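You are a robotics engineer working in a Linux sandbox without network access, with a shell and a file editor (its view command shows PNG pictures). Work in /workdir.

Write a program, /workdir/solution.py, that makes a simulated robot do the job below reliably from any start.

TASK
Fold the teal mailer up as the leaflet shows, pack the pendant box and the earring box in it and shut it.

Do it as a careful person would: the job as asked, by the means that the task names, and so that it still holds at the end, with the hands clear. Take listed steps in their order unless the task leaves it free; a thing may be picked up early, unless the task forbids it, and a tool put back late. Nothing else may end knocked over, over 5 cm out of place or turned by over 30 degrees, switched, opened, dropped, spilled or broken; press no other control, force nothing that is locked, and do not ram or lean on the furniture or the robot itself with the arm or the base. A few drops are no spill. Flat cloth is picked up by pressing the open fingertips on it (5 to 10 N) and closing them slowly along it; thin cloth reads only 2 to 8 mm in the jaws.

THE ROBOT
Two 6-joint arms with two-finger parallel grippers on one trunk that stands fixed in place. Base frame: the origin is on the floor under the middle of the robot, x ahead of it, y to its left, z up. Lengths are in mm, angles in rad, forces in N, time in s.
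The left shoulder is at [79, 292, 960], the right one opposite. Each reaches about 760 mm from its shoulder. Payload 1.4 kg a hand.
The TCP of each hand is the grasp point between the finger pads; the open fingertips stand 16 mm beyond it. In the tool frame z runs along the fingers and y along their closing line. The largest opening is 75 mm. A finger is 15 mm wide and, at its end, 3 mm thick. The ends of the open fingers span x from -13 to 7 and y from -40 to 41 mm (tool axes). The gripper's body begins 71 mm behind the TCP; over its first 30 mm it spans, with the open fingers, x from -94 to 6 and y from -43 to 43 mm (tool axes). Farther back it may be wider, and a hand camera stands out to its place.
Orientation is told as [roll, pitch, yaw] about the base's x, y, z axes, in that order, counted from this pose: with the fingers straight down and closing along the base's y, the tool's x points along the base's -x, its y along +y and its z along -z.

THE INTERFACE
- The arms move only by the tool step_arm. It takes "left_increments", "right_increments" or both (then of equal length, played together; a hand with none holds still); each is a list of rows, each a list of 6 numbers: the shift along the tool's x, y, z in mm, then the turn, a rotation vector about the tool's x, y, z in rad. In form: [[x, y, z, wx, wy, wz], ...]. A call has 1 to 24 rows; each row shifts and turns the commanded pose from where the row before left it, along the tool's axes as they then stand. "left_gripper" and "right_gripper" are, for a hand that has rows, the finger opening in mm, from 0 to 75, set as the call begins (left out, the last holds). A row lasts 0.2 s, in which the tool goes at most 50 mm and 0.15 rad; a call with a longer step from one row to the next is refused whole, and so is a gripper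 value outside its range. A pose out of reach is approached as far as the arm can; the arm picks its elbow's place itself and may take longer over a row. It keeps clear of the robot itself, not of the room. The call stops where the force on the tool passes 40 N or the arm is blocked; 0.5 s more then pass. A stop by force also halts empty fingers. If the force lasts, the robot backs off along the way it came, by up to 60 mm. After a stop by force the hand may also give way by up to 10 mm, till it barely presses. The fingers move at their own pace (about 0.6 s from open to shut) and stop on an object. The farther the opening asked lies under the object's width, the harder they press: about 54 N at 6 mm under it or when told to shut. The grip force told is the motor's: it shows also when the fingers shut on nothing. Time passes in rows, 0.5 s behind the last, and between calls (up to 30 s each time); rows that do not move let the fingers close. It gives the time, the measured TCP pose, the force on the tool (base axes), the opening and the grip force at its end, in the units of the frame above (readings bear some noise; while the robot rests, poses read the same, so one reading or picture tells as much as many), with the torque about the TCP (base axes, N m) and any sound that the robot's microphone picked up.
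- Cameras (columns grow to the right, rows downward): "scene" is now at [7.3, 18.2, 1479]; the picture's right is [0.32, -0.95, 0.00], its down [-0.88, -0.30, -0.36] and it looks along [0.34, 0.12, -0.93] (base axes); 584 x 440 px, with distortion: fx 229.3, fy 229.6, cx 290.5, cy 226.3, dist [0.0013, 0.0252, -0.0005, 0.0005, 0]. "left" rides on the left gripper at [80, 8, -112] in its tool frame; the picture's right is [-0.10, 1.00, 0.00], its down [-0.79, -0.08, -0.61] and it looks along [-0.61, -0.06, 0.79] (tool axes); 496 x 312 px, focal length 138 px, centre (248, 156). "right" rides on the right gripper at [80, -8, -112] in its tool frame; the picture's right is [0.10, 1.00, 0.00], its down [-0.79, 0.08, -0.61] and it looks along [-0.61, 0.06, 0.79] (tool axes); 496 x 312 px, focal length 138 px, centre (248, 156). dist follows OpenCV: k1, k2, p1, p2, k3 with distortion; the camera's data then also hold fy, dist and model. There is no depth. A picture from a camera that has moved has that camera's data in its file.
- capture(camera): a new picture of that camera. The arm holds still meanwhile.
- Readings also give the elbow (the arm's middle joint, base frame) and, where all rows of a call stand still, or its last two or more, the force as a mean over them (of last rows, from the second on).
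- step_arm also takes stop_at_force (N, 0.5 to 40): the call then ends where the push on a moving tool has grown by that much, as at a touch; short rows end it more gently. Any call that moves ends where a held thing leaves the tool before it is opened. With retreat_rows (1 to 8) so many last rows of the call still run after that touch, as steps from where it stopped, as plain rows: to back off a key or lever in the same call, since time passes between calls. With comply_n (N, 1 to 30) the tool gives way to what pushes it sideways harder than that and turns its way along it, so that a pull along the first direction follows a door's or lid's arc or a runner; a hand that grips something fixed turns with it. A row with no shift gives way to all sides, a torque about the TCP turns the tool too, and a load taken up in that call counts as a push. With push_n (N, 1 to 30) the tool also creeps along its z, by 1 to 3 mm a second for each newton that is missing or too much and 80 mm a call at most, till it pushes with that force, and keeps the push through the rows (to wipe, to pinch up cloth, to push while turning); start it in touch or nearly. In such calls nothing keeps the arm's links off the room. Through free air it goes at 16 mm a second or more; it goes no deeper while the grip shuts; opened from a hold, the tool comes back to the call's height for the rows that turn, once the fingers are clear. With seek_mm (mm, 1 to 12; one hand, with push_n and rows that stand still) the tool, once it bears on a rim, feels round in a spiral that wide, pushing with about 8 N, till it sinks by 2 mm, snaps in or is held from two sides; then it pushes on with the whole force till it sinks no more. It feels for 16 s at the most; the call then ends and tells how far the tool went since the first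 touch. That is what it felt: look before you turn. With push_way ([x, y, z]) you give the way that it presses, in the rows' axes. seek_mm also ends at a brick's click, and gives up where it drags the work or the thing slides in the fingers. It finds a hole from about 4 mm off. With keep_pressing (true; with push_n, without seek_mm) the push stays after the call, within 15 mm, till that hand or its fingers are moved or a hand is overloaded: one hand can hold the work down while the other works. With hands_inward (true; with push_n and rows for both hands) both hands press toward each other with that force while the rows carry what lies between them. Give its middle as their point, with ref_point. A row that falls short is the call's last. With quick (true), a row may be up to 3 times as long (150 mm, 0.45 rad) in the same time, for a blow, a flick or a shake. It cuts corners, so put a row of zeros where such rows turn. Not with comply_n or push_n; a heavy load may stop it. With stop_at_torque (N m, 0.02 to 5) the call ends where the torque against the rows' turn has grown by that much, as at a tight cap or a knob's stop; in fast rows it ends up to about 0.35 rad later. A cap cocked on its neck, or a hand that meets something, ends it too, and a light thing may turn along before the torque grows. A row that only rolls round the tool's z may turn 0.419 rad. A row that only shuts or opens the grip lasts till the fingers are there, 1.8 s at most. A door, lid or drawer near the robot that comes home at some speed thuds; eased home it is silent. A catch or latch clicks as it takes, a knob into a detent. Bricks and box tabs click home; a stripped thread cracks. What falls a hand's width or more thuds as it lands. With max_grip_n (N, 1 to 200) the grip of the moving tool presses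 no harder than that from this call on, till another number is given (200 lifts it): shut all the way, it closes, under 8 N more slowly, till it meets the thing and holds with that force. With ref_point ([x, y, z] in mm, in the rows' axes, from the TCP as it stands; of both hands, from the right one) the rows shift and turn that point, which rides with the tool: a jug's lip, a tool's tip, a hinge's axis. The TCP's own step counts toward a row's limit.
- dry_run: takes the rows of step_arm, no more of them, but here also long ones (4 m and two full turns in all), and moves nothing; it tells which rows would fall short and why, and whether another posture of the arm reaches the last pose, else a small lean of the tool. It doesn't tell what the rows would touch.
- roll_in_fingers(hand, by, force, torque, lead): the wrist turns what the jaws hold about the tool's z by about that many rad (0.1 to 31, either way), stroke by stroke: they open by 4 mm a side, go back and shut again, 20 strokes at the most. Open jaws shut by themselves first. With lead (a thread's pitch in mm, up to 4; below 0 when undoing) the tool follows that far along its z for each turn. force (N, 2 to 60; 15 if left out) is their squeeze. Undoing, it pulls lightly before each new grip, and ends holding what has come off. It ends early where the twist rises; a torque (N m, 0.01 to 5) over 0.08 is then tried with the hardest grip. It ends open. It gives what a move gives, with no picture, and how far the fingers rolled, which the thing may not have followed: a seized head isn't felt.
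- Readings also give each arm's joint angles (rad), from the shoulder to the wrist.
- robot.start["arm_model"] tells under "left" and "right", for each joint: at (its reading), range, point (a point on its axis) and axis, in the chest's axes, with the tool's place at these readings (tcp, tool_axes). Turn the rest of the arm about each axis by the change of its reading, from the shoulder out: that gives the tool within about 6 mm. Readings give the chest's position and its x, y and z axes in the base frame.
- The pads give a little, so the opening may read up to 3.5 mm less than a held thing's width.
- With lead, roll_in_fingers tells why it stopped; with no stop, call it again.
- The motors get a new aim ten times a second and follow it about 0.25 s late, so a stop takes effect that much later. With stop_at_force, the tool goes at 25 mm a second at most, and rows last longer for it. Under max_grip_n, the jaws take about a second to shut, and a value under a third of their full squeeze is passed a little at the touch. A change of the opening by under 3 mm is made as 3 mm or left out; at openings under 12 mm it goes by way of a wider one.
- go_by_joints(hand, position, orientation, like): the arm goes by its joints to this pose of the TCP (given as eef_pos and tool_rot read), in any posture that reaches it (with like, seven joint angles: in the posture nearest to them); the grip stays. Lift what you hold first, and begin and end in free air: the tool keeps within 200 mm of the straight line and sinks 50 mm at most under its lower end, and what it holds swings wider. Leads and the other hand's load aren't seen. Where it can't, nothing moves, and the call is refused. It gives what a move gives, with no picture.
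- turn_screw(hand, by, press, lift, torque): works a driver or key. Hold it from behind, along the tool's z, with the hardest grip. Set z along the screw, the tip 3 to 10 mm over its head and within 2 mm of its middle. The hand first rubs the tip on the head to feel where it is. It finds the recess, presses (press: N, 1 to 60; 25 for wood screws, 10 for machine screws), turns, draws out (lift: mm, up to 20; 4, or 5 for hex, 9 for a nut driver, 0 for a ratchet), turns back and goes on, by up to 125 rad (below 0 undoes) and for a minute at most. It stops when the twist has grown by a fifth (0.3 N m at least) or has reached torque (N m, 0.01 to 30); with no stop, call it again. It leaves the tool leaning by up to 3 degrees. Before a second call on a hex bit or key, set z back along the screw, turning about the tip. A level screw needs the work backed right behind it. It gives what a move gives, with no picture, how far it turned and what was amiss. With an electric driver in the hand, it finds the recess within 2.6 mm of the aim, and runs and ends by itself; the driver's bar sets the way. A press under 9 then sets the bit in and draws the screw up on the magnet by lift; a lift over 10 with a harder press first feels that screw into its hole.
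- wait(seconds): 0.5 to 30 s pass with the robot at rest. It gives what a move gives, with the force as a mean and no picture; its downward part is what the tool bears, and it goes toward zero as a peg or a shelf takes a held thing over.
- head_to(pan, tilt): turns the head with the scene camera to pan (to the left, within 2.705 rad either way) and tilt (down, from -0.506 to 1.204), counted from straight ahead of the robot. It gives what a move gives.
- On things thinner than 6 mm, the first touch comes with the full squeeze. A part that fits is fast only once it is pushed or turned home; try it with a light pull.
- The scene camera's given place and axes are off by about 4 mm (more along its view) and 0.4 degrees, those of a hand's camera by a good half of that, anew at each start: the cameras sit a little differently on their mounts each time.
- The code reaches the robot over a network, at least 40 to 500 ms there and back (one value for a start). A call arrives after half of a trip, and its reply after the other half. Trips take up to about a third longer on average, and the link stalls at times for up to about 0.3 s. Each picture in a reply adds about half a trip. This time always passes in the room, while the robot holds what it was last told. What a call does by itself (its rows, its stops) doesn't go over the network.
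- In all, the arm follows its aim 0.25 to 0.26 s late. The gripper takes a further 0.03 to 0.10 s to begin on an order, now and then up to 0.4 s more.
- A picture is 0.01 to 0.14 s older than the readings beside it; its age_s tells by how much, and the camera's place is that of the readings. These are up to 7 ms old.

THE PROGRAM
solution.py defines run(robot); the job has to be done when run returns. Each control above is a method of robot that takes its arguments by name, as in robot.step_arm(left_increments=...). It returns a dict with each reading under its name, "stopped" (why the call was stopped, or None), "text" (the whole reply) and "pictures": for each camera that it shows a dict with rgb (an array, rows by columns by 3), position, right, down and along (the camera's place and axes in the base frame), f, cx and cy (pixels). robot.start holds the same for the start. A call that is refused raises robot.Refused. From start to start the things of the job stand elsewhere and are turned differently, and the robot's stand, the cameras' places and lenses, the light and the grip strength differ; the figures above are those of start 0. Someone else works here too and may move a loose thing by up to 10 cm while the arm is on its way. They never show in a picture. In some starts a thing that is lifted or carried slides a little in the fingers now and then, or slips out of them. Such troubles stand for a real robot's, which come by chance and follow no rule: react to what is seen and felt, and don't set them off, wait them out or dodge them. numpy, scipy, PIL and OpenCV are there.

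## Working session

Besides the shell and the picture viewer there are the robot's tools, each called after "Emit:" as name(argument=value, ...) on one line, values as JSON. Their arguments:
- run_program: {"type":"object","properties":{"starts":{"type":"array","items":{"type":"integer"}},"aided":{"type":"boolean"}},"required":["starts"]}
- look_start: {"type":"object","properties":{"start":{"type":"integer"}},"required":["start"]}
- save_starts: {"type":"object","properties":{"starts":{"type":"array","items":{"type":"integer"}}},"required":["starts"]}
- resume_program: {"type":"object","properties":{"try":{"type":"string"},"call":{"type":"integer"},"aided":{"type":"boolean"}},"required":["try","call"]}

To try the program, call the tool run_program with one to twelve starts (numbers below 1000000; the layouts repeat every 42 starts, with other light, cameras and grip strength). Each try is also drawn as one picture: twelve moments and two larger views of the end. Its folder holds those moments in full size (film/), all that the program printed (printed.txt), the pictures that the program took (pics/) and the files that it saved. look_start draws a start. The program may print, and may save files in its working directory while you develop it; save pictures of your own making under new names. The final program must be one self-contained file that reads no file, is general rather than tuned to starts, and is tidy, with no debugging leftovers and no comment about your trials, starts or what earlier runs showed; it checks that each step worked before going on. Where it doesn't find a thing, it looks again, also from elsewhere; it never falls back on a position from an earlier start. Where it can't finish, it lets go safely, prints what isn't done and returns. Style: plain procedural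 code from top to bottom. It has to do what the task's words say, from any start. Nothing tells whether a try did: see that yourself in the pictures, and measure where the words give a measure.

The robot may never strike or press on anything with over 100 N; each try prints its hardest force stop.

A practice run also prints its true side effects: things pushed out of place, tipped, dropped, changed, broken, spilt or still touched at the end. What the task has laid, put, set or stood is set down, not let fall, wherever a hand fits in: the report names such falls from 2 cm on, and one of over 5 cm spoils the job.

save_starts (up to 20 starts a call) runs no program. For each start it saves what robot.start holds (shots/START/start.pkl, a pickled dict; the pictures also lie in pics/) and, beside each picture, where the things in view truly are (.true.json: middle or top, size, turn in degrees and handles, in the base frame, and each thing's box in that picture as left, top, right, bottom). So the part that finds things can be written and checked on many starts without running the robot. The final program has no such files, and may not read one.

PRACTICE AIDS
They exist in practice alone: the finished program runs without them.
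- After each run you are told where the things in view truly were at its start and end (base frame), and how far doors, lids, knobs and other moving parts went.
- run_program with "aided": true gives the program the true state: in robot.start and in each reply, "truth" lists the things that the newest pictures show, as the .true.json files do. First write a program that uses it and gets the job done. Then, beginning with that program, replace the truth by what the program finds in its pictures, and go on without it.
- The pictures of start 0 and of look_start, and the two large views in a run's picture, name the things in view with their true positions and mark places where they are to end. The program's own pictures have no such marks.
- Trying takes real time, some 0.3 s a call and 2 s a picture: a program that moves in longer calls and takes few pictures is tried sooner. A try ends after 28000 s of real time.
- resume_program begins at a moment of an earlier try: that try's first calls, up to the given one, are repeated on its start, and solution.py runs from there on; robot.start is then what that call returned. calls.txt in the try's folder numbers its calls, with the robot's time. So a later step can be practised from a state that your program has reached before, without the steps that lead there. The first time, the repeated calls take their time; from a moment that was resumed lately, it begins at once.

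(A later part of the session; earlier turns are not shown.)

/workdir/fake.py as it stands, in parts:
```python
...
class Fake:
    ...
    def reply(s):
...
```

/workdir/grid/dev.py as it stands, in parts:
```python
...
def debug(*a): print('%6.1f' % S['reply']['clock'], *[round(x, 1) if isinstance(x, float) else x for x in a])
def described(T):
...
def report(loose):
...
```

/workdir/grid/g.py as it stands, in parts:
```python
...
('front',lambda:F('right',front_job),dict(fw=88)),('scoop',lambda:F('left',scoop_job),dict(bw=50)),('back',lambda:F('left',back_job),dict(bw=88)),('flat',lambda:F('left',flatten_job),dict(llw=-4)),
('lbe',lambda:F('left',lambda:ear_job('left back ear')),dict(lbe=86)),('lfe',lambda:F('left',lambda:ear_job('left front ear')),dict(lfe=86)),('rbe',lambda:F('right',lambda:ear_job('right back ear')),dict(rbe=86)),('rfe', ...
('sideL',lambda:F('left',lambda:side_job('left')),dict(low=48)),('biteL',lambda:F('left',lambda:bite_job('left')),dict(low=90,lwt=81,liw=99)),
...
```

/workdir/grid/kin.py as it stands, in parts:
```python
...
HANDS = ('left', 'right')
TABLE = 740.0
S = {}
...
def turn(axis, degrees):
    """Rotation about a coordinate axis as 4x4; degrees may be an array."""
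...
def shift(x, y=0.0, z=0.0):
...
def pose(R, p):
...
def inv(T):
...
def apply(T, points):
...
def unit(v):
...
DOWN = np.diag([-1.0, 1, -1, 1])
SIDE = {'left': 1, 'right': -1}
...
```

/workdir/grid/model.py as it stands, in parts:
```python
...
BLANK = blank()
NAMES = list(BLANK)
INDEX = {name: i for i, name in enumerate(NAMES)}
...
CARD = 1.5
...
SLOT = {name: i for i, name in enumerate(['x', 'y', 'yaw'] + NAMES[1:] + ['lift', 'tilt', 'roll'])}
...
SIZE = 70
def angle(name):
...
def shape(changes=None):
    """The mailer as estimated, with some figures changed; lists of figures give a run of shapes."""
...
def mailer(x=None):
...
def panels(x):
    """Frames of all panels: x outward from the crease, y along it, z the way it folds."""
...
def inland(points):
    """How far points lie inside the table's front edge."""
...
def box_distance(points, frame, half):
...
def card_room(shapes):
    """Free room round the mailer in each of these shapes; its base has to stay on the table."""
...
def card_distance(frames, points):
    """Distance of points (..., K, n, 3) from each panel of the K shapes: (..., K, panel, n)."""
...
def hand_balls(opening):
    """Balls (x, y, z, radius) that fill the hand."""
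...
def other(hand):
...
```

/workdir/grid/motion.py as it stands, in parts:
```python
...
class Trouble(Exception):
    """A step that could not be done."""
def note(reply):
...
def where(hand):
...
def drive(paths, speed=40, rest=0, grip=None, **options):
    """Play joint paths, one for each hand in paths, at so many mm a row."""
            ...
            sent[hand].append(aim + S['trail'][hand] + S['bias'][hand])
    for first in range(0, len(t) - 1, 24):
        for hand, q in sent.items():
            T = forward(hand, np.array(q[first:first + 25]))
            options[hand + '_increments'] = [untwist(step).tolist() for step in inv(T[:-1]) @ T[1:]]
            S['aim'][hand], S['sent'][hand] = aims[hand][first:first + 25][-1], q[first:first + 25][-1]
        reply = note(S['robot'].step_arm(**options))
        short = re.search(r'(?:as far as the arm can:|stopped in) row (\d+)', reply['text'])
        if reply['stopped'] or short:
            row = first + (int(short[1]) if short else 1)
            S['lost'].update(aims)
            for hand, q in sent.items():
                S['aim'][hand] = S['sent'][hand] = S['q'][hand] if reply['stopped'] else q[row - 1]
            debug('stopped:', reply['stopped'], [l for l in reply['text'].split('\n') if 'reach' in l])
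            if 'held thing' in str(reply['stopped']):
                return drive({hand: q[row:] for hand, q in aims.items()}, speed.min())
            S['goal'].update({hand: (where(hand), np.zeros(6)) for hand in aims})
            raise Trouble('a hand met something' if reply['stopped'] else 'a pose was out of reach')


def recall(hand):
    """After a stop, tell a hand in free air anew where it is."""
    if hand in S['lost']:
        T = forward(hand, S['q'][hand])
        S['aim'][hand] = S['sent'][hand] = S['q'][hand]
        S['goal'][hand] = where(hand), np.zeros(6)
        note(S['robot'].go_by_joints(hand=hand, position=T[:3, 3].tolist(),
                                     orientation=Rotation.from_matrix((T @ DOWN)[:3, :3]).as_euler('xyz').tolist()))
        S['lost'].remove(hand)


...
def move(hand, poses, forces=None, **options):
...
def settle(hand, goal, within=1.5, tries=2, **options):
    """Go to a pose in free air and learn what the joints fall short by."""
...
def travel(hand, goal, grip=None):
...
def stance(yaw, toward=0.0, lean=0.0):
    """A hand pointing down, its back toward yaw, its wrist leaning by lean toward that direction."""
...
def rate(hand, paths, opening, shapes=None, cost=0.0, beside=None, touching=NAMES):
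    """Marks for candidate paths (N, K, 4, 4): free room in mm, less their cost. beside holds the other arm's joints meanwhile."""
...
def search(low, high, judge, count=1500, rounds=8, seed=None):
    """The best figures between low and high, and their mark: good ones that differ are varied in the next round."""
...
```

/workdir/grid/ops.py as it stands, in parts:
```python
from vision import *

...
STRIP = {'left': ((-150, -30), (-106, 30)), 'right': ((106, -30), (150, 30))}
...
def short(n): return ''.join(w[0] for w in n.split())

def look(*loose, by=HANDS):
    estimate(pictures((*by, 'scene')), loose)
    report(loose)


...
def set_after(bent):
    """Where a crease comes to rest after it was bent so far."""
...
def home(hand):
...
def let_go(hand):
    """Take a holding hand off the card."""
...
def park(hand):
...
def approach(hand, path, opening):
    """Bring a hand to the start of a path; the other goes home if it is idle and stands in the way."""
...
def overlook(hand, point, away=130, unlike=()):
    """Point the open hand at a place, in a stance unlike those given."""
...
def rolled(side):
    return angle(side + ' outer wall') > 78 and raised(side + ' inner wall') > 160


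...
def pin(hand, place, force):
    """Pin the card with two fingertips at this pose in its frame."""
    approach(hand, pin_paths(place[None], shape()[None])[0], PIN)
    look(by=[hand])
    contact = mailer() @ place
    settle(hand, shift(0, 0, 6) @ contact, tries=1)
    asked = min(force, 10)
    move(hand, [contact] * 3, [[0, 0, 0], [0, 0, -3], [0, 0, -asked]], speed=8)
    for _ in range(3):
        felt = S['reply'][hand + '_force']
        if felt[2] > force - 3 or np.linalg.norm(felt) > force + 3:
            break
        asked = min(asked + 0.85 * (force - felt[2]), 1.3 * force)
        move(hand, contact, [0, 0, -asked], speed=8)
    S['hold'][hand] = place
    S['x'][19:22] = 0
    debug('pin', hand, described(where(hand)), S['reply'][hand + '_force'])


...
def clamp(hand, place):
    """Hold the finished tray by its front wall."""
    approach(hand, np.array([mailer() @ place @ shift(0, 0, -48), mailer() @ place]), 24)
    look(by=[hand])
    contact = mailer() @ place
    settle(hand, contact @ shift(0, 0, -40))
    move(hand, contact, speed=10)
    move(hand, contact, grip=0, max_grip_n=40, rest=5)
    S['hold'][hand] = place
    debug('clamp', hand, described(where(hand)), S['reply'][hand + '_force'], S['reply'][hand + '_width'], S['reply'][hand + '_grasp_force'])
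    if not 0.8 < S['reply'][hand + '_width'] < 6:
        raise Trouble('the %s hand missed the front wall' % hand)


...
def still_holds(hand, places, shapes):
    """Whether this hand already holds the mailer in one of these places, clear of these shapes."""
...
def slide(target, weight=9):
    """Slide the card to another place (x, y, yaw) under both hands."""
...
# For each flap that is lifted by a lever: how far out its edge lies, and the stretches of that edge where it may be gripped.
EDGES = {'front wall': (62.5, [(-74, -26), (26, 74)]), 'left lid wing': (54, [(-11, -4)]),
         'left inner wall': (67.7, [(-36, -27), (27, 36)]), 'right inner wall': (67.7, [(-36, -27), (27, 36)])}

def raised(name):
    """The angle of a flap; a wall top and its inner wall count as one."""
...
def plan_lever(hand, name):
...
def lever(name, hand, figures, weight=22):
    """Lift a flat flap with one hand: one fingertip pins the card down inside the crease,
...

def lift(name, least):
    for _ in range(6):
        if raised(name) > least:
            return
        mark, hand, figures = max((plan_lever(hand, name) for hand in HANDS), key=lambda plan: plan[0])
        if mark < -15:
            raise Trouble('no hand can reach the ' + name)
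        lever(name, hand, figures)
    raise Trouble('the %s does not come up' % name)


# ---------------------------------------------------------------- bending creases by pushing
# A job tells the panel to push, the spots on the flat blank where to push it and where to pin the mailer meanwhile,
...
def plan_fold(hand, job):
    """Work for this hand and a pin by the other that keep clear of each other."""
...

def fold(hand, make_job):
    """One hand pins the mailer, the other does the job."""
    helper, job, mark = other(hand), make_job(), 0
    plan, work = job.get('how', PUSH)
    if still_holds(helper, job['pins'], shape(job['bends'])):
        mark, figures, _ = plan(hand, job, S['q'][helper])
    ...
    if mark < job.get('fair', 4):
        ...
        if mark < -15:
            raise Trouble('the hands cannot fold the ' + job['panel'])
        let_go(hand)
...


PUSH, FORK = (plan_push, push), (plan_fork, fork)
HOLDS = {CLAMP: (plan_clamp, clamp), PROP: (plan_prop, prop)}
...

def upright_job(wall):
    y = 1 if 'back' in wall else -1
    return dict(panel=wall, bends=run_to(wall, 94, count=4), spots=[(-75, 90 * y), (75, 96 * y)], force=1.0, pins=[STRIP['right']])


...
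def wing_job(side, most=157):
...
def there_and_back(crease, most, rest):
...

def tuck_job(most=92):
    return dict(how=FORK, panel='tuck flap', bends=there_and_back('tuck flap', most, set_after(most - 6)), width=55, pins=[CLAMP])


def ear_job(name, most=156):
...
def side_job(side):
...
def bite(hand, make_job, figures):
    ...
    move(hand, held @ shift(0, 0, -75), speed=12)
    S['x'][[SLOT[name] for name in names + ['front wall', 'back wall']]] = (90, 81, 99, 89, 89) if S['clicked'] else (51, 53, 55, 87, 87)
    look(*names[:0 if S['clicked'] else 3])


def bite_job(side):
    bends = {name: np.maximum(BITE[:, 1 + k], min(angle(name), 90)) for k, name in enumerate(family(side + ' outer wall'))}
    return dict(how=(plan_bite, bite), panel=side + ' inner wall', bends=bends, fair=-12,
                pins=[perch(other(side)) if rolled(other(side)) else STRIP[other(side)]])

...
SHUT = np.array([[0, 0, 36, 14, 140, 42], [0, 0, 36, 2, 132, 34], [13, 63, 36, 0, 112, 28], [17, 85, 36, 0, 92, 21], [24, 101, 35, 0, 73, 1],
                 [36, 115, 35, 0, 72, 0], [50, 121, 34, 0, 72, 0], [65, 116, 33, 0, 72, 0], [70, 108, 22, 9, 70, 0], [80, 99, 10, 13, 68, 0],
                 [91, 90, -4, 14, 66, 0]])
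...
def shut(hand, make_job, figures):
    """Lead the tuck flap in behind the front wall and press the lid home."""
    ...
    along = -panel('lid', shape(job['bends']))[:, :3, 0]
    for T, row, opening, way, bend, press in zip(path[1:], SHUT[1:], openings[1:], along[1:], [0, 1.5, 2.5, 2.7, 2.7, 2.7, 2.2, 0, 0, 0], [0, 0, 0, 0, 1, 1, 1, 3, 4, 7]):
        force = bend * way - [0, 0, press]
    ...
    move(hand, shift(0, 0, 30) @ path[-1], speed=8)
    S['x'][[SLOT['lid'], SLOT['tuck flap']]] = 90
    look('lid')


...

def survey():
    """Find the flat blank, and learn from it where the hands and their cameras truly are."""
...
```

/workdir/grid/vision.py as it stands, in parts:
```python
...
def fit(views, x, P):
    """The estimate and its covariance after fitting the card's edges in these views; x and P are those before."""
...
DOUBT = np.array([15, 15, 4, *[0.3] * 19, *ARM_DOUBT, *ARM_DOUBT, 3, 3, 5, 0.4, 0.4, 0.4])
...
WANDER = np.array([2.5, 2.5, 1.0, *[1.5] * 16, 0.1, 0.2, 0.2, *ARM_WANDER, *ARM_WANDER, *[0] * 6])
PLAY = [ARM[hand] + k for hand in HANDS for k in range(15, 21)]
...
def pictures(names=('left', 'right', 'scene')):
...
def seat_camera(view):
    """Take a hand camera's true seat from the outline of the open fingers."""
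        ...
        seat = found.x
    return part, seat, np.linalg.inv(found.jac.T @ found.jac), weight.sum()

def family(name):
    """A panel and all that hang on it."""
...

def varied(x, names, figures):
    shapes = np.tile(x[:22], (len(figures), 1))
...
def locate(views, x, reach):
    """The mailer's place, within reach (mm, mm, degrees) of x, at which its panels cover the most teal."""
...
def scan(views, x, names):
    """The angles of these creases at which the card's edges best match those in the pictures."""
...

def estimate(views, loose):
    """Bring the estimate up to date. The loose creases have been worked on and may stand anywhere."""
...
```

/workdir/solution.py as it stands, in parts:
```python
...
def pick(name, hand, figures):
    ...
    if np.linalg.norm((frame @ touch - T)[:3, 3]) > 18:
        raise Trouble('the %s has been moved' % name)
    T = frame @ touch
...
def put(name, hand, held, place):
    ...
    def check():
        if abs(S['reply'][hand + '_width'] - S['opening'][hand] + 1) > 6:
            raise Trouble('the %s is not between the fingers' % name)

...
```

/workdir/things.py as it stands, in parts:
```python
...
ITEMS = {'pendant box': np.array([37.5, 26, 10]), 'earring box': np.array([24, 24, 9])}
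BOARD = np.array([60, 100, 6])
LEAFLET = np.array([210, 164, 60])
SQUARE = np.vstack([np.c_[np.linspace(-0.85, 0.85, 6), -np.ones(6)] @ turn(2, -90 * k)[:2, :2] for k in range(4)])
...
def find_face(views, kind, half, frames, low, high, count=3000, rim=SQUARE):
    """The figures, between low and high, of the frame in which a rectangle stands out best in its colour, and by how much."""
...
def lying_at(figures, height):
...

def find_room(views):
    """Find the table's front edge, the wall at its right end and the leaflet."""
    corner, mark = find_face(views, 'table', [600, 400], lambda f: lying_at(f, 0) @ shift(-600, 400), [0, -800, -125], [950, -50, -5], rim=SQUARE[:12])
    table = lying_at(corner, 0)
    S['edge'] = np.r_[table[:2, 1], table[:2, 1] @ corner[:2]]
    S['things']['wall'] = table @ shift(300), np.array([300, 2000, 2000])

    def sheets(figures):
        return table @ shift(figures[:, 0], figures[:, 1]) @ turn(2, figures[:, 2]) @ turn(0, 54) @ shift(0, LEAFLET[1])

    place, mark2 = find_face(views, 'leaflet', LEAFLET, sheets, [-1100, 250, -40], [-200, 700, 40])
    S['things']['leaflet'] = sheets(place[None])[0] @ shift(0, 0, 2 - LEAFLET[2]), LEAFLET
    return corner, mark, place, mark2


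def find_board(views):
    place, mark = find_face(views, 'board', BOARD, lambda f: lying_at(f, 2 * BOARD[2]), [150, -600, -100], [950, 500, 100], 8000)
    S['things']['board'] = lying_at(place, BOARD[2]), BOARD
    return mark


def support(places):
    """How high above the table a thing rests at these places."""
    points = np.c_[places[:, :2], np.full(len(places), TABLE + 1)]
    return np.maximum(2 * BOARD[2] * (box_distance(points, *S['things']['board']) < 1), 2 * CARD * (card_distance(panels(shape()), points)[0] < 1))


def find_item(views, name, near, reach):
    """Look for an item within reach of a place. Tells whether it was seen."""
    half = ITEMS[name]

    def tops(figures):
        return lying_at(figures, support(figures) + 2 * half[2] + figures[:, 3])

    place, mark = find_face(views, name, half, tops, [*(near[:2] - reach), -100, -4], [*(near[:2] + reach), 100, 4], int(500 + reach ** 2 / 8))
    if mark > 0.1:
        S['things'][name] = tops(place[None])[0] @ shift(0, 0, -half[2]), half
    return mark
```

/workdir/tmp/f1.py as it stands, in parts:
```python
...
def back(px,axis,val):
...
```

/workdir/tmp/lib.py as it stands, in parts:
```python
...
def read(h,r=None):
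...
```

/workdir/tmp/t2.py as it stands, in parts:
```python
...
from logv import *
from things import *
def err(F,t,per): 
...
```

```bash
cd /workdir
python3 - <<'E'
import re
s=open('things.py').read()
a=s.index('def find_room'); 
s=s[:a]+'''def find_room(views):
    """Find the table's front edge, the wall at its right end, the leaflet, and the board with the two boxes."""
    def tables(figures):
        return lying_at(figures, 0) @ shift(-600, 400)

    def sheets(figures):
        return corner @ shift(figures[..., 0], figures[..., 1]) @ turn(2, figures[..., 2]) @ turn(0, 54) @ shift(0, LEAFLET[1])

    place, table = find_face(views, 'table', [600, 400], tables, [0, -800, -125], [950, -50, -15], rim=SQUARE[:12])
    corner = lying_at(place, 0)
    S['edge'] = np.r_[corner[:2, 1], corner[:2, 1] @ place[:2]]
    S['things']['wall'] = corner @ shift(300), np.array([300, 2000, 2000])
    place, leaflet = find_face(views, 'leaflet', LEAFLET, sheets, [-1100, 250, -40], [-200, 700, 40])
    S['things']['leaflet'] = sheets(place) @ shift(0, 0, 2 - LEAFLET[2]), LEAFLET
    marks = [table / 0.25, leaflet / 0.08, find_board(views, np.array([550, -100]), 450) / 0.12]
    marks += [find_item(views, name, S['things']['board'][0][:2, 3], 200, 0.08) / 0.08 for name in ITEMS]
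    debug('room', corner[:2, 3], S['edge'], place, np.array(marks), *[(n, S['things'][n][0][:3, 3]) for n in S['things'] if n != 'wall'])
    return min(marks) > 1


def find_board(views, near, reach):
    place, mark = find_face(views, 'board', BOARD, lambda f: lying_at(f, 2 * BOARD[2]), [*(near - reach), -100], [*(near + reach), 100], 20 * reach)
    if mark > 0.12 or 'board' not in S['things']:
        S['things']['board'] = lying_at(place, BOARD[2]), BOARD
    return mark


def support(places):
    """How high above the table a thing rests at these places."""
    points = np.c_[places[:, :2], np.full(len(places), TABLE + 1)]
    return np.maximum(2 * BOARD[2] * (box_distance(points, *S['things']['board']) < 1), 2 * CARD * (card_distance(panels(shape()), points)[0] < 1))


def find_item(views, name, near, reach, least):
    """Look for a box within reach of a place, and note where it lies if it stands out by at least so much."""
    half = ITEMS[name]

    def tops(figures):
        return lying_at(figures, support(figures) + 2 * half[2] + figures[:, 3])

    place, mark = find_face(views, name, half, tops, [*(near - reach), -100, -3], [*(near + reach), 100, 2], int(500 + reach ** 2 / 8))
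    if mark > least:
        S['things'][name] = tops(place[None])[0] @ shift(0, 0, -half[2]), half
    return mark
'''
open('things.py','w').write(s)

s=open('ops.py').read()
s=s.replace('from vision import *','from things import *')
s=s.replace('''def look(*loose, by=HANDS):
    estimate(pictures((*by, 'scene')), loose)
    report(loose)
''','''def look(*loose, by=HANDS, otherwise=None):
    estimate(pictures((*by, 'scene')), loose, otherwise)
    report(loose)


def look_again(hand):
    """With a hand about to touch the card: correct the estimate, and make sure that the card is still where it was."""
    before = S['x'][:3].copy()
    look(by=[hand])
    if np.linalg.norm((S['x'][:3] - before) * [1, 1, 2]) > 25:
        raise Trouble('the mailer has been moved')
''')
s=s.replace('    look(by=[hand])\n    contact','    look_again(hand)\n    contact').replace('    look(by=[hand])\n    settle','    look_again(hand)\n    settle').replace('    look(by=[hand])\n    path, outer','    look_again(hand)\n    path, outer').replace('    look(by=[hand])\n    job =','    look_again(hand)\n    job =')
s=s[:s.index('def survey():')].rstrip()+'\n'
s=s.replace("""def tuck_job(most=92):""","def tuck_job(most=80):")
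s=s.replace("[70, 108, 22, 9, 70, 0], [80, 99, 10, 13, 68, 0]","[74, 106, 20, 9, 70, 0], [82, 98, 9, 13, 68, 0]").replace("[0, 0, 0, 0, 1, 1, 1, 3, 4, 7]","[0, 0, 0, 0, 1, 1, 1, 4, 4.5, 7]")
s=s.replace("""    S['x'][[SLOT[name] for name in names + ['front wall', 'back wall']]] = (90, 81, 99, 89, 89) if S['clicked'] else (51, 53, 55, 87, 87)
    look(*names[:0 if S['clicked'] else 3])
""","""    S['x'][:22] = shape(dict(zip(names + ['front wall', 'back wall'], (90, 81, 99, 89, 89))))
    look(otherwise=None if S['clicked'] else dict(zip(names, (51, 53, 55))))
""")
s=s.replace("""    S['x'][[SLOT['lid'], SLOT['tuck flap']]] = 90
    look('lid')
""","""    S['x'][:22] = shape({'lid': 90, 'tuck flap': 90})
    look(otherwise={'lid': 50, 'tuck flap': 50})
""")
open('ops.py','w').write(s)

s=open('vision.py').read()
a=s.index('def estimate(')
s=s[:a]+'''def estimate(views, loose=(), otherwise=None):
    """Bring the estimate up to date. The loose creases have been worked on and may stand anywhere;
    otherwise tells where creases would stand if the last step has failed."""
    def merit(result):
        return (result[3] - 0.4 * result[2]).sum()

    def widened(names, by):
        return P + np.diag(np.isin(np.arange(SIZE), [SLOT[name] for name in names]) * by ** 2)

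    x, P = S['x'].copy(), S['P'].copy()
    x[PLAY] = P[PLAY] = P[:, PLAY] = 0
    P += np.diag(WANDER ** 2)
    P = widened([*loose, *(otherwise or ())], 8)
    best = fit(views, x, P)
    for reach in ([50, 50, 20], [130, 130, 50]):
        if best[3].sum() < (0.6 if reach[0] < 100 else 0.45) * best[2].sum() + 5:
            P = widened(['x', 'y', 'yaw', 'tilt'], 5)
            best = max(best, fit(views, x, P), fit(views, locate(views, x, np.array(reach)), P), key=merit)
    if otherwise:
        failed = np.r_[varied(best[0], list(otherwise), [list(otherwise.values())])[0], x[22:]]
        failed = fit(views, np.r_[scan(views, failed, [name for name in otherwise if 'top' not in name])], P)
        best = max(best, failed, key=merit)
    for name in NAMES[1:]:
        if 'top' not in name and not covered(name, best[0]) and (name in loose or best[3][INDEX[name]] < 0.45 * best[2][INDEX[name]] - 1.5):
            names = [name, name.replace('outer', 'inner')][:1 + ('outer' in name)]
            found = scan(views, best[0], names)
            if np.abs(found - best[0]).max() > 4:
                P = widened(names, 8)
                best = max(best, fit(views, np.r_[found[:22], x[22:]], P), key=merit)
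    S['x'], S['P'], S['seen'], S['matched'] = best
    S['x'][[SLOT[name] for name in NAMES[1:] if covered(name, S['x'])]] = 90
'''
s=s.replace('''def varied(x, names, figures):''','''def covered(name, x):
    """Whether this flap is out of sight for good: an ear in a rolled wall, or a flap of the shut lid."""
    if 'ear' in name:
        return x[[SLOT[part] for part in family(name.split()[0] + ' outer wall')]].sum() > 250
    return BLANK[name][0] == 'lid' and x[SLOT['lid']] > 82


def varied(x, names, figures):''')
open('vision.py','w').write(s)

s=open('motion.py').read()
old=s[s.index("        if reply['stopped'] or short:"):s.index("def recall(hand)")]
new='''        if reply['stopped'] or short:
            row = first + (int(short[1]) if short else 1)
            rest = {hand: aims[hand][row:] if hand in aims else S['aim'][hand] for hand in HANDS}
            for hand in HANDS if reply['stopped'] else aims:
                S['lost'].add(hand)
                S['aim'][hand] = S['sent'][hand] = S['q'][hand] if reply['stopped'] else sent[hand][row - 1]
            debug('stopped:', reply['stopped'], [l for l in reply['text'].split('\\n') if 'reach' in l], reply['left_force'], reply['right_force'])
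            if 'held thing' in str(reply['stopped']) and not S['load']:
                return drive(rest, speed.min())
            S['goal'].update({hand: (where(hand), np.zeros(6)) for hand in HANDS})
            raise Trouble('a hand met something' if reply['stopped'] else 'a pose was out of reach')


'''
s=s.replace(old,new)
open('motion.py','w').write(s)
E
cat grid/g0.txt grid/g1.txt | sort -n; grep -h -i -A3 'held thing\|stopped' runs/07[0-8]*/texts.txt | grep -i 'stop\|held' | cut -c1-260 | sort | uniq -c | sort -rn | head -20
```

```text
390 10 -60 13 12 9 13 6 7 4 14 -3 1 3 5 4 -8 7 -6 -25 -26 4 7 -99 11
390 10 -70 13 13 6 13 8 7 4 14 6 2 6 5 4 -8 9 -6 -26 -21 7 7 -99 12
390 10 -80 13 13 -38 12 0 6 3 13 8 7 8 4 8 -5 8 -5 -27 -16 9 6 -59 12
390 65 -60 13 13 11 13 10 6 2 14 -2 -1 -27 6 2 -15 8 -6 -27 -64 4 5 -99 -1
      1 stopped in row 7 (right hand): the arm was blocked (forearm on something outside); the commanded pose is now the measured one
      1 stopped in row 5 (left hand): the force on the tool passed its limit at 42 N (the readings are from after the stop); the commanded pose is now the measured one
      1 stopped in row 2 (right hand): the held thing left the tool; the commanded pose is now the measured one
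```

```bash
cd /workdir; ps aux | grep g.py | head; uptime
```

```text
agent    14251  0.0  0.0   4320  2648 ?        S    05:02   0:00 grep g.py
 05:02:43 up 11:00,  0 users,  load average: 2.10, 1.46, 0.79
```

```bash
cd /workdir && sed -i "s/rest = {hand: aims\[hand\]\[row:\] if hand in aims/rest = {hand: aims[hand][min(row, len(t) - 1):] if hand in aims/" motion.py && cat > pack.py <<'E'
from ops import *


# ---------------------------------------------------------------- packing the boxes

CORNERS = np.array([(x, y, z) for x in (-1, 1) for y in (-1, 1) for z in (-1, 1)])


def in_tray(name):
    x, y, _ = (inv(mailer()) @ S['things'][name][0])[:3, 3]
    return abs(x) < 70 and abs(y) < 42 and name not in S['carried']


def seek(name, near, reach):
    """Look for a box from above, if need be from several sides."""
    tried = []
    for hand in ('right', 'right', 'left', 'right'):
        tried.append(overlook(hand, np.r_[near, TABLE + 20], 150 + 20 * len(tried), tried))
        views = pictures((hand, 'scene'))
        find_board(views, S['things']['board'][0][:2, 3], 120)
        if spotted(views, name, near, reach + 60 * len(tried)):
            return
    raise Trouble('the %s is not to be seen' % name)


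def spotted(views, name, near, reach):
    mark = find_item(views, name, near, reach, 0.22)
    debug('   spot', name, mark, S['things'][name][0][:3, 3], item_truth(name))
    return mark > 0.22


def check_place(name, hand):
    """With a hand about to touch a box: see where it is, and make sure that it is still there."""
    before = S['things'][name][0]
    if not spotted(pictures((hand, 'scene')), name, before[:2, 3], 130):
        seek(name, before[:2, 3], 130)
        raise Trouble('the %s was hidden' % name)
    frame, half = S['things'][name]
    turns = frame @ turn(2, np.arange(0, 360, 90 if half[0] == half[1] else 180))
    frame = turns[np.argmax(turns[:, :3, 0] @ before[:3, 0])]
    S['things'][name] = frame, half
    if np.linalg.norm(apply(frame, half) - apply(before, half)) > 22:
        raise Trouble('the %s has been moved' % name)
    return frame


def grips(name, figures):
    """Poses of the fingertips in a box's frame, as they come down and once they have shut."""
    half = ITEMS[name]
    quarter, skew, pitch, roll, along = figures.T
    quarter = 90 * np.floor(quarter) if half[0] == half[1] else 180 * np.floor(quarter / 2)
    height = 4 + 6 * np.abs(np.sin(np.radians(pitch))) + half[1] * np.abs(np.sin(np.radians(roll)))
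    middle = turn(2, quarter) @ shift(along * (half[0] - 10), 0, height - half[2])
    return middle @ turn(2, skew) @ turn(0, roll) @ turn(1, pitch) @ DOWN, middle @ turn(1, pitch) @ DOWN


def reaching(T):
    return np.stack([shift(0, 0, 24) @ T @ shift(0, 0, -30), T], -3)


def plan_grip(hand, name):
    def judge(figures):
        cost = np.abs(figures[:, 1:] - [0, -30, 0, 0]) @ [0.15, 0.08, 0.7, 1.5]
        return rate(hand, reaching(S['things'][name][0] @ grips(name, figures)[0]), 75, None, cost)

    figures, mark = search([0, -22, -50, -10, -1], [3.99, 22, 50, 10, 1], judge, 1000, 6)
    return mark, hand, figures


def plan_put(hand, name, held, tray):
    """Where to set a box down that is held so: in one half of the tray, or else on the table.
    Gives the mark and the box's pose in the mailer's frame."""
    half = ITEMS[name]
    others = [thing for key, thing in S['things'].items() if key != name]

    def frames(figures):
        x, y, quarter, yaw, pitch, roll = figures.T
        F = shift(x, y) @ turn(0, roll) @ turn(1, pitch) @ turn(2, 90 * np.floor(quarter) + yaw)
        return shift(0, 0, 2 * CARD * tray - apply(F, CORNERS * half)[..., 2].min(1)) @ F

    def judge(figures):
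        F = frames(figures)
        corners, T = apply(F, CORNERS * half), mailer() @ F @ held
        placed = apply(mailer(), corners)
        free = np.min([box_distance(placed, *thing) for thing in others], (0, 2))
        if tray:
            inner = (corners[..., 0] * np.sign(figures[:, :1])).min(1)
            cost = 2 * np.maximum(np.abs(corners[..., :2]) - [70, 41], 0).max(1).sum(1) + 0.3 * np.maximum(10 - inner, 0) + 2 * np.maximum(-5 - inner, 0)
            cost += 2 * np.maximum(9 - free, 0) + np.abs(figures[:, 3:]) @ [0.05, 0.25, 0.3] + 0.15 * np.abs(figures[:, 1] - 2)
        else:
            free = np.min([free, inland(placed).min(1), card_distance(panels(shape()), placed.mean(1)).min(0) - 70], 0)
            cost = np.maximum(35 - free, 0) + 0.05 * np.abs(np.linalg.norm(T[:, :2, 3] - [60, 300 * SIDE[hand]], axis=1) - 500)
        return rate(hand, np.stack([shift(0, 0, 40) @ T, T], 1), 2 * half[1] + 4, None, cost)

    high = np.array([50, 20, 3.99, 20, 13, 10] if tray else [400, 300, 3.99, 45, 0, 0])
    figures, mark = search(-high * [1, 1, 0, 1, 1, 1], high, judge, 1500 if tray else 4000, 7)
    return mark, frames(figures[None])[0]


def pick(name, hand, figures):
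    """Take a box by two opposite sides and lift it."""
    half = ITEMS[name]
    touch, held = (T[0] for T in grips(name, figures[None]))
    approach(hand, reaching(S['things'][name][0] @ touch), 75)
    T = check_place(name, hand) @ touch
    settle(hand, shift(0, 0, 12) @ T @ shift(0, 0, -16))
    move(hand, T, speed=8)
    move(hand, T, grip=0, max_grip_n=30, rest=6)
    debug('pick', name, figures, (where(hand) - T)[:3, 3], S['reply'][hand + '_force'], S['reply'][hand + '_width'], S['reply'][hand + '_grasp_force'])
    spots = [(x, y, 0) for x in np.linspace(-1, 1, 4) * (half[0] - 8) for y in np.linspace(-1, 1, 3) * (half[1] - 8)]
    S['load'][hand] = np.c_[apply(inv(held), spots), np.full(len(spots), 11)]
    S['carried'][name], S['opening'][hand] = (hand, held), S['reply'][hand + '_width']
    del S['things'][name]
    if abs(S['opening'][hand] - 2 * half[1] - 1) < 7:
        move(hand, [shift(0, 0, 15) @ T, shift(0, 0, 30) @ T @ shift(0, 0, -25)], speed=10)


def put(name):
    """Set the carried box down in the tray, or where that cannot be done with this grip, on the table."""
    def check():
        if abs(S['reply'][hand + '_width'] - 2 * ITEMS[name][1] - 1) > 7:
            raise Trouble('the %s is not between the fingers' % name)

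    hand, held = S['carried'][name]
    check()
    load = S['load'].pop(hand)
    mark, place = plan_put(hand, name, held, True)
    if mark < -6:
        mark, place = max((mark, place), plan_put(hand, name, held, False), key=lambda plan: plan[0])
    S['load'][hand] = load
    debug('put', name, mark, described(mailer() @ place @ held))
    height = 80 if abs(place[0, 3]) < 70 and abs(place[1, 3]) < 42 else 30
    approach(hand, shift(0, 0, [height, 0]) @ mailer() @ place @ held, None)
    check()
    look_again(hand)
    T = mailer() @ place @ held
    settle(hand, shift(0, 0, height) @ T)
    move(hand, [shift(0, 0, 8) @ T, T], speed=9)
    move(hand, T, [0, 0, -1.5], speed=5)
    debug('   down', (where(hand) - T)[:3, 3], S['reply'][hand + '_force'], S['reply'][hand + '_width'])
    release(name)
    move(hand, shift(0, 0, [20, height + 15]) @ T, speed=12)
    if not spotted(pictures((hand, 'scene')), name, T[:2, 3], 70):
        seek(name, T[:2, 3], 70)


def release(name):
    hand, held = S['carried'].pop(name)
    del S['load'][hand]
    frame = where(hand) @ inv(held)
    S['things'][name] = pose(turn(2, np.degrees(np.arctan2(frame[1, 0], frame[0, 0]))), [*frame[:2, 3], TABLE + 2 * CARD + ITEMS[name][2]]), ITEMS[name]
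    move(hand, S['goal'][hand][0], grip=min(S['opening'][hand] + 8, 75), max_grip_n=200, rest=2)


def plan_drag(hand, name):
    """How to hook the shut fingers over a side of a box and draw it to where it can be gripped. Gives their path in the box's frame."""
    frame, half = S['things'].pop(name)
    balls, gaps = hand_balls(0)[:36], np.arange(3, 34, 3)

    def hooks(figures):
        yaw, toward, lean, quarter, along, stroke = figures.T
        side = turn(2, 90 * np.floor(quarter))
        size = np.abs(half @ side[:, :3, :3])
        spot = side @ shift(size[:, 0], along * (size[:, 1] - 9), half[2] - 9) @ inv(side)
        R = inv(frame) @ stance(yaw, toward, lean)
        tried = pose(R[:, None], spot[:, None, :3, 3] + gaps[:, None] * side[:, None, :3, 0])
        clear = (box_distance(apply(tried, balls[:, :3]), np.eye(4), half) - balls[:, 3]).min(-1) > 0
        touch = tried[np.arange(len(figures)), clear.argmax(1)]
        steps = np.stack([0 * stroke + 7, 0 * stroke + 7, -stroke / 2, -stroke], 1)[..., None] * side[:, None, :3, 0]
        paths = shift(*np.moveaxis(steps + np.outer([26, 0, 0, 0], [0, 0, 1]), 2, 0)) @ touch[:, None]
        arm = along * (size[:, 1] - 9) / 25
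        after = frame @ side @ shift(-stroke / (1 + arm ** 2)) @ turn(2, np.degrees(stroke / 25 * arm / (1 + arm ** 2))) @ inv(side)
        return paths, after, ~clear.any(1)

    def judge(figures):
        paths, after, jammed = hooks(figures)
        way = after[:, :2, 3] - [60, 300 * SIDE[hand]]
        awry = np.degrees(np.arccos(np.abs(unit(way)[:, None] @ after[:, :2, :1 + (half[0] == half[1])]).max((1, 2)).clip(0, 1)))
        cost = 0.1 * np.maximum(np.linalg.norm(way, axis=1) + 1.3 * np.maximum(awry - 15, 0) - 620, 0) + 99 * jammed + 0.03 * figures[:, 5]
        for key, thing in S['things'].items():
            if key == 'board' and frame[2, 3] > thing[0][2, 3] + half[2]:
                cost += 0.3 * np.maximum(np.abs(apply(inv(thing[0]), after[:, :3, 3])[:, :2]) - BOARD[:2] + 15, 0).sum(1)
            else:
                cost += 0.3 * np.maximum(5 - box_distance(apply(after, CORNERS * half), *thing).min(1), 0)
        return rate(hand, frame @ paths, 0, None, cost + 0.2 * np.maximum(figures[:, 2] - 58, 0))

    figures, mark = search([-270, -270, 0, 0, -1, 20], [90, 90, 72, 3.99, 1, 60], judge, 5000, 10)
    S['things'][name] = frame, half
    return mark, hand, hooks(figures[None])[0][0]


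def drag(name, hand, path):
    approach(hand, shift(0, 0, [15, 0]) @ S['things'][name][0] @ path[:2], 0)
    above, *path = check_place(name, hand) @ path
    settle(hand, above)
    move(hand, path, speed=7)
    debug('drag', name, described(where(hand)), described(path[-1]), S['reply'][hand + '_force'])
    move(hand, shift(*(0.15 * (path[0] - path[-1])[:3, 3] + [0, 0, 30])) @ path[-1], speed=10)
    del S['things'][name]
    S['things'][name] = shift(0, 0, -10) @ pose(np.eye(4), path[-1][:3, 3]), ITEMS[name]
    seek(name, path[-1][:2, 3], 30)


def pack_step():
    """Bring one more box a step nearer to the tray."""
    for name in S['carried']:
        return put(name)
    left = [name for name in ITEMS if not in_tray(name)]
    (mark, hand, figures), name = max(((plan_grip(hand, name), name) for name in left for hand in HANDS), key=lambda plan: plan[0][0])
    debug('grip', name, mark, hand, figures)
    if mark < 2:
        far = min(left, key=lambda name: np.linalg.norm(S['things'][name][0][:2, 3] - [60, -300]))
        drawn, _, path = plan_drag('right', far)
        debug('drag', far, drawn)
        if drawn > mark:
            return drag(far, 'right', path)
    if mark < -15:
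        raise Trouble('no hand can grip the ' + name)
    pick(name, hand, figures)
    put(name)
E
cat > main.py <<'E'
from pack import *


# ---------------------------------------------------------------- the job

FLAT_PLACE, TRAY_PLACE = (395, 45, -69), (420, 45, -78)  # where both hands get at the flat blank, and at the tray


class Unfinished(Exception):
    """A part of the job that could not be done."""


def begin(robot):
    S.clear()
    S.update(robot=robot, x=np.r_[380, 70, -45, np.zeros(SIZE - 3)], P=np.diag(DOUBT ** 2), edge=np.array([1.0, 0, 0]),
             things={}, load={}, carried={}, hold={}, lost=set(), seat={})
    note(robot.start)
    S['aim'], S['sent'] = dict(S['q']), dict(S['q'])
    S['trail'], S['bias'] = ({hand: np.zeros(6) for hand in HANDS} for _ in range(2))
    S['goal'] = {hand: (where(hand), np.zeros(6)) for hand in HANDS}
    S['opening'] = {hand: 75.0 for hand in HANDS}


def survey():
    """Find the flat blank and what stands round it, and learn where the hands and their cameras truly are."""
    views = []
    for yaw, y in ((-40, 280), (30, 280), (0, 200), (-70, 330)):
        for hand in HANDS:
            travel(hand, pose(stance(yaw * SIDE[hand]), [320, y * SIDE[hand], 1040]), 75)
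        views += pictures()
        if len(views) > 3:
            S['x'] = locate(views, np.r_[380, 70, -45, np.zeros(SIZE - 3)], np.array([260, 300, 180]))
            S['x'] = fit(views, S['x'], S['P'] + np.diag(WANDER ** 2))[0]
            if find_room(views):
                break
    seen = {hand: [] for hand in HANDS}
    for k, spot in enumerate((60, 0, 90)):
        for hand in HANDS:
            seen[hand].append(overlook(hand, apply(mailer(), [-SIDE[hand] * spot, 30 * SIDE[hand], 0]), 170 - 35 * k, seen[hand]))
        close = pictures()
        for view in close[:2] if k == 0 else ():
            part, S['x'][part], S['P'][np.ix_(part, part)] = seat_camera(view)
        estimate(close)
        report(())
    S['x'][PLAY] = 0
    find_room(views)
    S['surveyed'] = S['matched'].sum() > 0.5 * S['seen'].sum() and all(name in S['things'] for name in ITEMS)


def free_place(target):
    """The place nearest to target at which the mailer lies on the table, clear of other things."""
    def judge(figures):
        shapes = shape(dict(zip(('x', 'y', 'yaw'), figures.T)))
        pins = inland(apply(mailer(figures), [(125, 0, 0), (-125, 0, 0), (0, -30, 0)])).min(1)
        return np.minimum(card_room(shapes), 14) + np.minimum(pins - 40, 0) - 0.2 * np.linalg.norm((figures - target) * [1.3, 1, 5], axis=1)

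    return search(np.subtract(target, (70, 90, 15)), np.add(target, (70, 90, 15)), judge, 300, 5, target)[0]


def bring_to(target, within=25):
    """Slide the mailer to a good place for the work to come, unless it lies near enough. Tells whether it was slid."""
    place = free_place(target)
    far = np.linalg.norm((S['x'][:3] - place) * [1, 0.6, 3]) > within
    if far:
        slide(place)
    return far


def work(hand, make_job, place):
    """Do a fold; where the hands cannot get at it, slide the mailer to this place first."""
    if not fold(hand, make_job, 0) and not bring_to(place) and not fold(hand, make_job, 18):
        raise Trouble('the hands cannot get at the ' + make_job()['panel'])


def lift(name, place):
    mark, hand, figures = max((plan_lever(hand, name) for hand in HANDS), key=lambda plan: plan[0])
    debug('plan lever', name, mark)
    if mark > 6 or not bring_to(place, 15):
        if mark < -15:
            raise Trouble('no hand can get at the ' + name)
        lever(name, hand, figures)


def raise_front():
    if angle('front wall') < 13:
        lift('front wall', FLAT_PLACE)
    else:
        work('right', front_job, FLAT_PLACE)


def raise_back():
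    if angle('back wall') > 30:
        work('left', back_job, FLAT_PLACE)
    elif angle('left lid wing') < 13 and angle('back wall') < 12:
        lift('left lid wing', FLAT_PLACE)
    else:
        work('left', scoop_job, FLAT_PLACE)


def raise_side(side):
    if angle(side + ' outer wall') < 12 and raised(side + ' inner wall') < 11:
        lift(side + ' inner wall', TRAY_PLACE)
    else:
        work(side, lambda: side_job(side), TRAY_PLACE)


def roll_side(side):
    """Roll a side wall over the ears; first set right what has sprung back."""
    if angle(side + ' outer wall') < 36:
        return raise_side(side)
    for wall in ('back wall', 'front wall'):
        if angle(wall) < 80 and not rolled(other(side)):
            work(side, lambda: upright_job(wall, side), TRAY_PLACE)
    work(side, lambda: bite_job(side), TRAY_PLACE)


def shut_lid():
    if angle('tuck flap') < 25:
        work('left', tuck_job, TRAY_PLACE)
    else:
        work('right', shut_job, TRAY_PLACE)


def back_off(hand):
    """Take a hand off whatever it touches, wherever it has stopped."""
    S['hold'].pop(hand, None)
    T, width = where(hand), S['reply'][hand + '_width']
    if hand not in S['load'] and S['reply'][hand + '_grasp_force'] > 4 and width > 1.5:
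        move(hand, T, grip=min(width + 16, 75), max_grip_n=200, rest=1)
    if np.linalg.norm((T - home(hand))[:3, 3]) > 25:
        move(hand, shift(0, 0, 45) @ T if hand in S['load'] else shift(0, 0, 15) @ T @ shift(0, 0, -35), speed=12)


def recover():
    """After a mishap, take the hands off and see anew how things stand."""
    lost = [name for name, (hand, _) in S['carried'].items() if abs(S['reply'][hand + '_width'] - 2 * ITEMS[name][1] - 1) > 7]
    for name in lost:
        release(name)
    for hand in sorted(HANDS, key=lambda hand: hand in S['hold']):
        back_off(hand)
    look()
    for hand in HANDS:
        if hand not in S['load']:
            overlook(hand, apply(mailer(), [-60 * SIDE[hand], 30, 40]), 170)
    look(*S['working'])
    for name in lost:
        seek(name, S['things'][name][0][:2, 3], 150)


def stage(what, done, step, tries, enough=None):
    """Repeat a step till it has done its work."""
    debug('#####', what)
    for _ in range(tries):
        if done():
            return
        try:
            if S.pop('upset', False):
                recover()
            if not done():
                step()
        except (Trouble, S['robot'].Refused) as trouble:
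            print('While trying to %s: %s.' % (what, trouble))
            S['upset'] = True
    if not (enough or done)():
        raise Unfinished(what)


def set_crease(name, least, step, tries=4, enough=None):
    S['working'] = [name]
    stage('fold the ' + name, lambda: raised(name) >= least, step, tries, lambda: raised(name) >= (enough or least))


def fold_tray():
    S['working'] = []
    stage('slide the blank within reach', lambda: S.get('placed'), lambda: S.update(placed=not bring_to(FLAT_PLACE)), 3, lambda: True)
    for name in ('right inner wall', 'left inner wall', 'left lid wing'):
        set_crease(name, 13, lambda: lift(name, FLAT_PLACE), 8, 10)
    set_crease('front wall', 82, raise_front, 12, 76)
    set_crease('back wall', 82, raise_back, 9, 76)
    stage('flatten the lid wing', lambda: angle('left lid wing') < 6, lambda: work('left', flatten_job, FLAT_PLACE), 3, lambda: True)
    stage('slide the tray within reach', lambda: S.get('turned'), lambda: S.update(turned=not bring_to(TRAY_PLACE)), 3, lambda: True)
    for name in ('left back ear', 'left front ear', 'right back ear', 'right front ear'):
        set_crease(name, 78, lambda: work(name.split()[0], lambda: ear_job(name), TRAY_PLACE), 5, 68)
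    for side in HANDS:
        S['working'] = [side + ' outer wall']
        stage('roll the %s wall' % side, lambda: rolled(side), lambda: roll_side(side), 9)


def pack_boxes():
    def find_both():
        for name in ITEMS:
            seek(name, S['things'][name][0][:2, 3], 70)
        S['found'] = True

    S['working'] = []
    stage('find the boxes', lambda: S.get('found'), find_both, 3)
    stage('pack the boxes', lambda: not S['carried'] and all(map(in_tray, ITEMS)), pack_step, 14)
    for name in ITEMS:
        del S['things'][name]


def shut_mailer():
    for side in ('right', 'left'):
        set_crease(side + ' lid wing', 80, lambda: work(side, lambda: wing_job(side), TRAY_PLACE), 5, 72)
    S['working'] = ['lid', 'tuck flap']
    stage('shut the lid', lambda: angle('lid') > 85, shut_lid, 8)


def run(robot):
    begin(robot)
    try:
        S['working'] = []
        stage('find the mailer and the boxes', lambda: S.get('surveyed'), survey, 3)
        fold_tray()
        pack_boxes()
        shut_mailer()
        print('The mailer is folded, packed and shut.')
    except Unfinished as what:
        print('Not done: could not %s, nor go on to the steps after it.' % what)
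    for hand in HANDS:
        park(hand)
E
python3 - <<'E'
s=open('/workdir/ops.py').read()
a=s.index('def lift(name, least):'); b=s.index('# ---------------------------------------------------------------- bending creases')
s=s[:a]+s[b:]
a=s.index('def fold(hand, make_job):'); b=s.index('PUSH, FORK =')
s=s[:a]+'''def fold(hand, make_job, leeway):
    """One hand pins the mailer, the other does the job. Tells whether they could, with so much less than a fair mark."""
    helper, job, mark = other(hand), make_job(), -99
    plan, act = job.get('how', PUSH)
    fair = job.get('fair', 2)
    if card_room(shape(job['bends'])).min() < -leeway:
        return False
    if still_holds(helper, job['pins'], shape(job['bends'])):
        mark, figures, _ = plan(hand, job, S['q'][helper])
        debug('plan', hand, job['panel'], 'work %.0f, same pin' % mark)
    if mark < fair + 2:
        mark, place, figures = plan_fold(hand, job)
        if mark < fair - leeway:
            return False
        let_go(hand)
        if job['pins'][0] in HOLDS:
            HOLDS[job['pins'][0]][1](helper, place)
        else:
            pin(helper, place, 14 if place[2, 3] > 30 else 20)
        figures = plan(hand, make_job(), S['q'][helper], figures)[1]
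    act(hand, make_job, figures)
    return True


'''+s[b:]
s=s.replace("""def upright_job(wall):""","def upright_job(wall, side):").replace("force=1.0, pins=[STRIP['right']])","force=1.0, pins=[STRIP[other(side)]])")
s=s.replace("bends=there_and_back('tuck flap', most, set_after(most - 6)), width=55,","bends=there_and_back('tuck flap', most, set_after(most - 6)), width=55, fair=-3,")
s=s.replace("fair=-12,","fair=-10,")
open('/workdir/ops.py','w').write(s)
s=open('/workdir/vision.py').read()
s=s.replace("np.linalg.inv(found.jac.T @ found.jac), weight.sum()","np.linalg.inv(found.jac.T @ found.jac)")
open('/workdir/vision.py','w').write(s)
E
cat grid/g0.txt grid/g1.txt | sort -n
```

```text
390 10 -60 13 12 9 13 6 7 4 14 -3 1 3 5 4 -8 7 -6 -25 -26 4 7 -99 11
390 10 -70 13 13 6 13 8 7 4 14 6 2 6 5 4 -8 9 -6 -26 -21 7 7 -99 12
390 10 -80 13 13 -38 12 0 6 3 13 8 7 8 4 8 -5 8 -5 -27 -16 9 6 -59 12
390 65 -60 13 13 11 13 10 6 2 14 -2 -1 -27 6 2 -15 8 -6 -27 -64 4 5 -99 -1
390 65 -70 13 13 9 13 9 6 4 13 9 4 -25 1 4 -18 8 -5 -26 -54 7 5 -99 10
390 65 -80 13 13 5 13 1 6 4 13 7 6 9 5 7 -6 10 -6 -27 -42 9 6 -32 12
```

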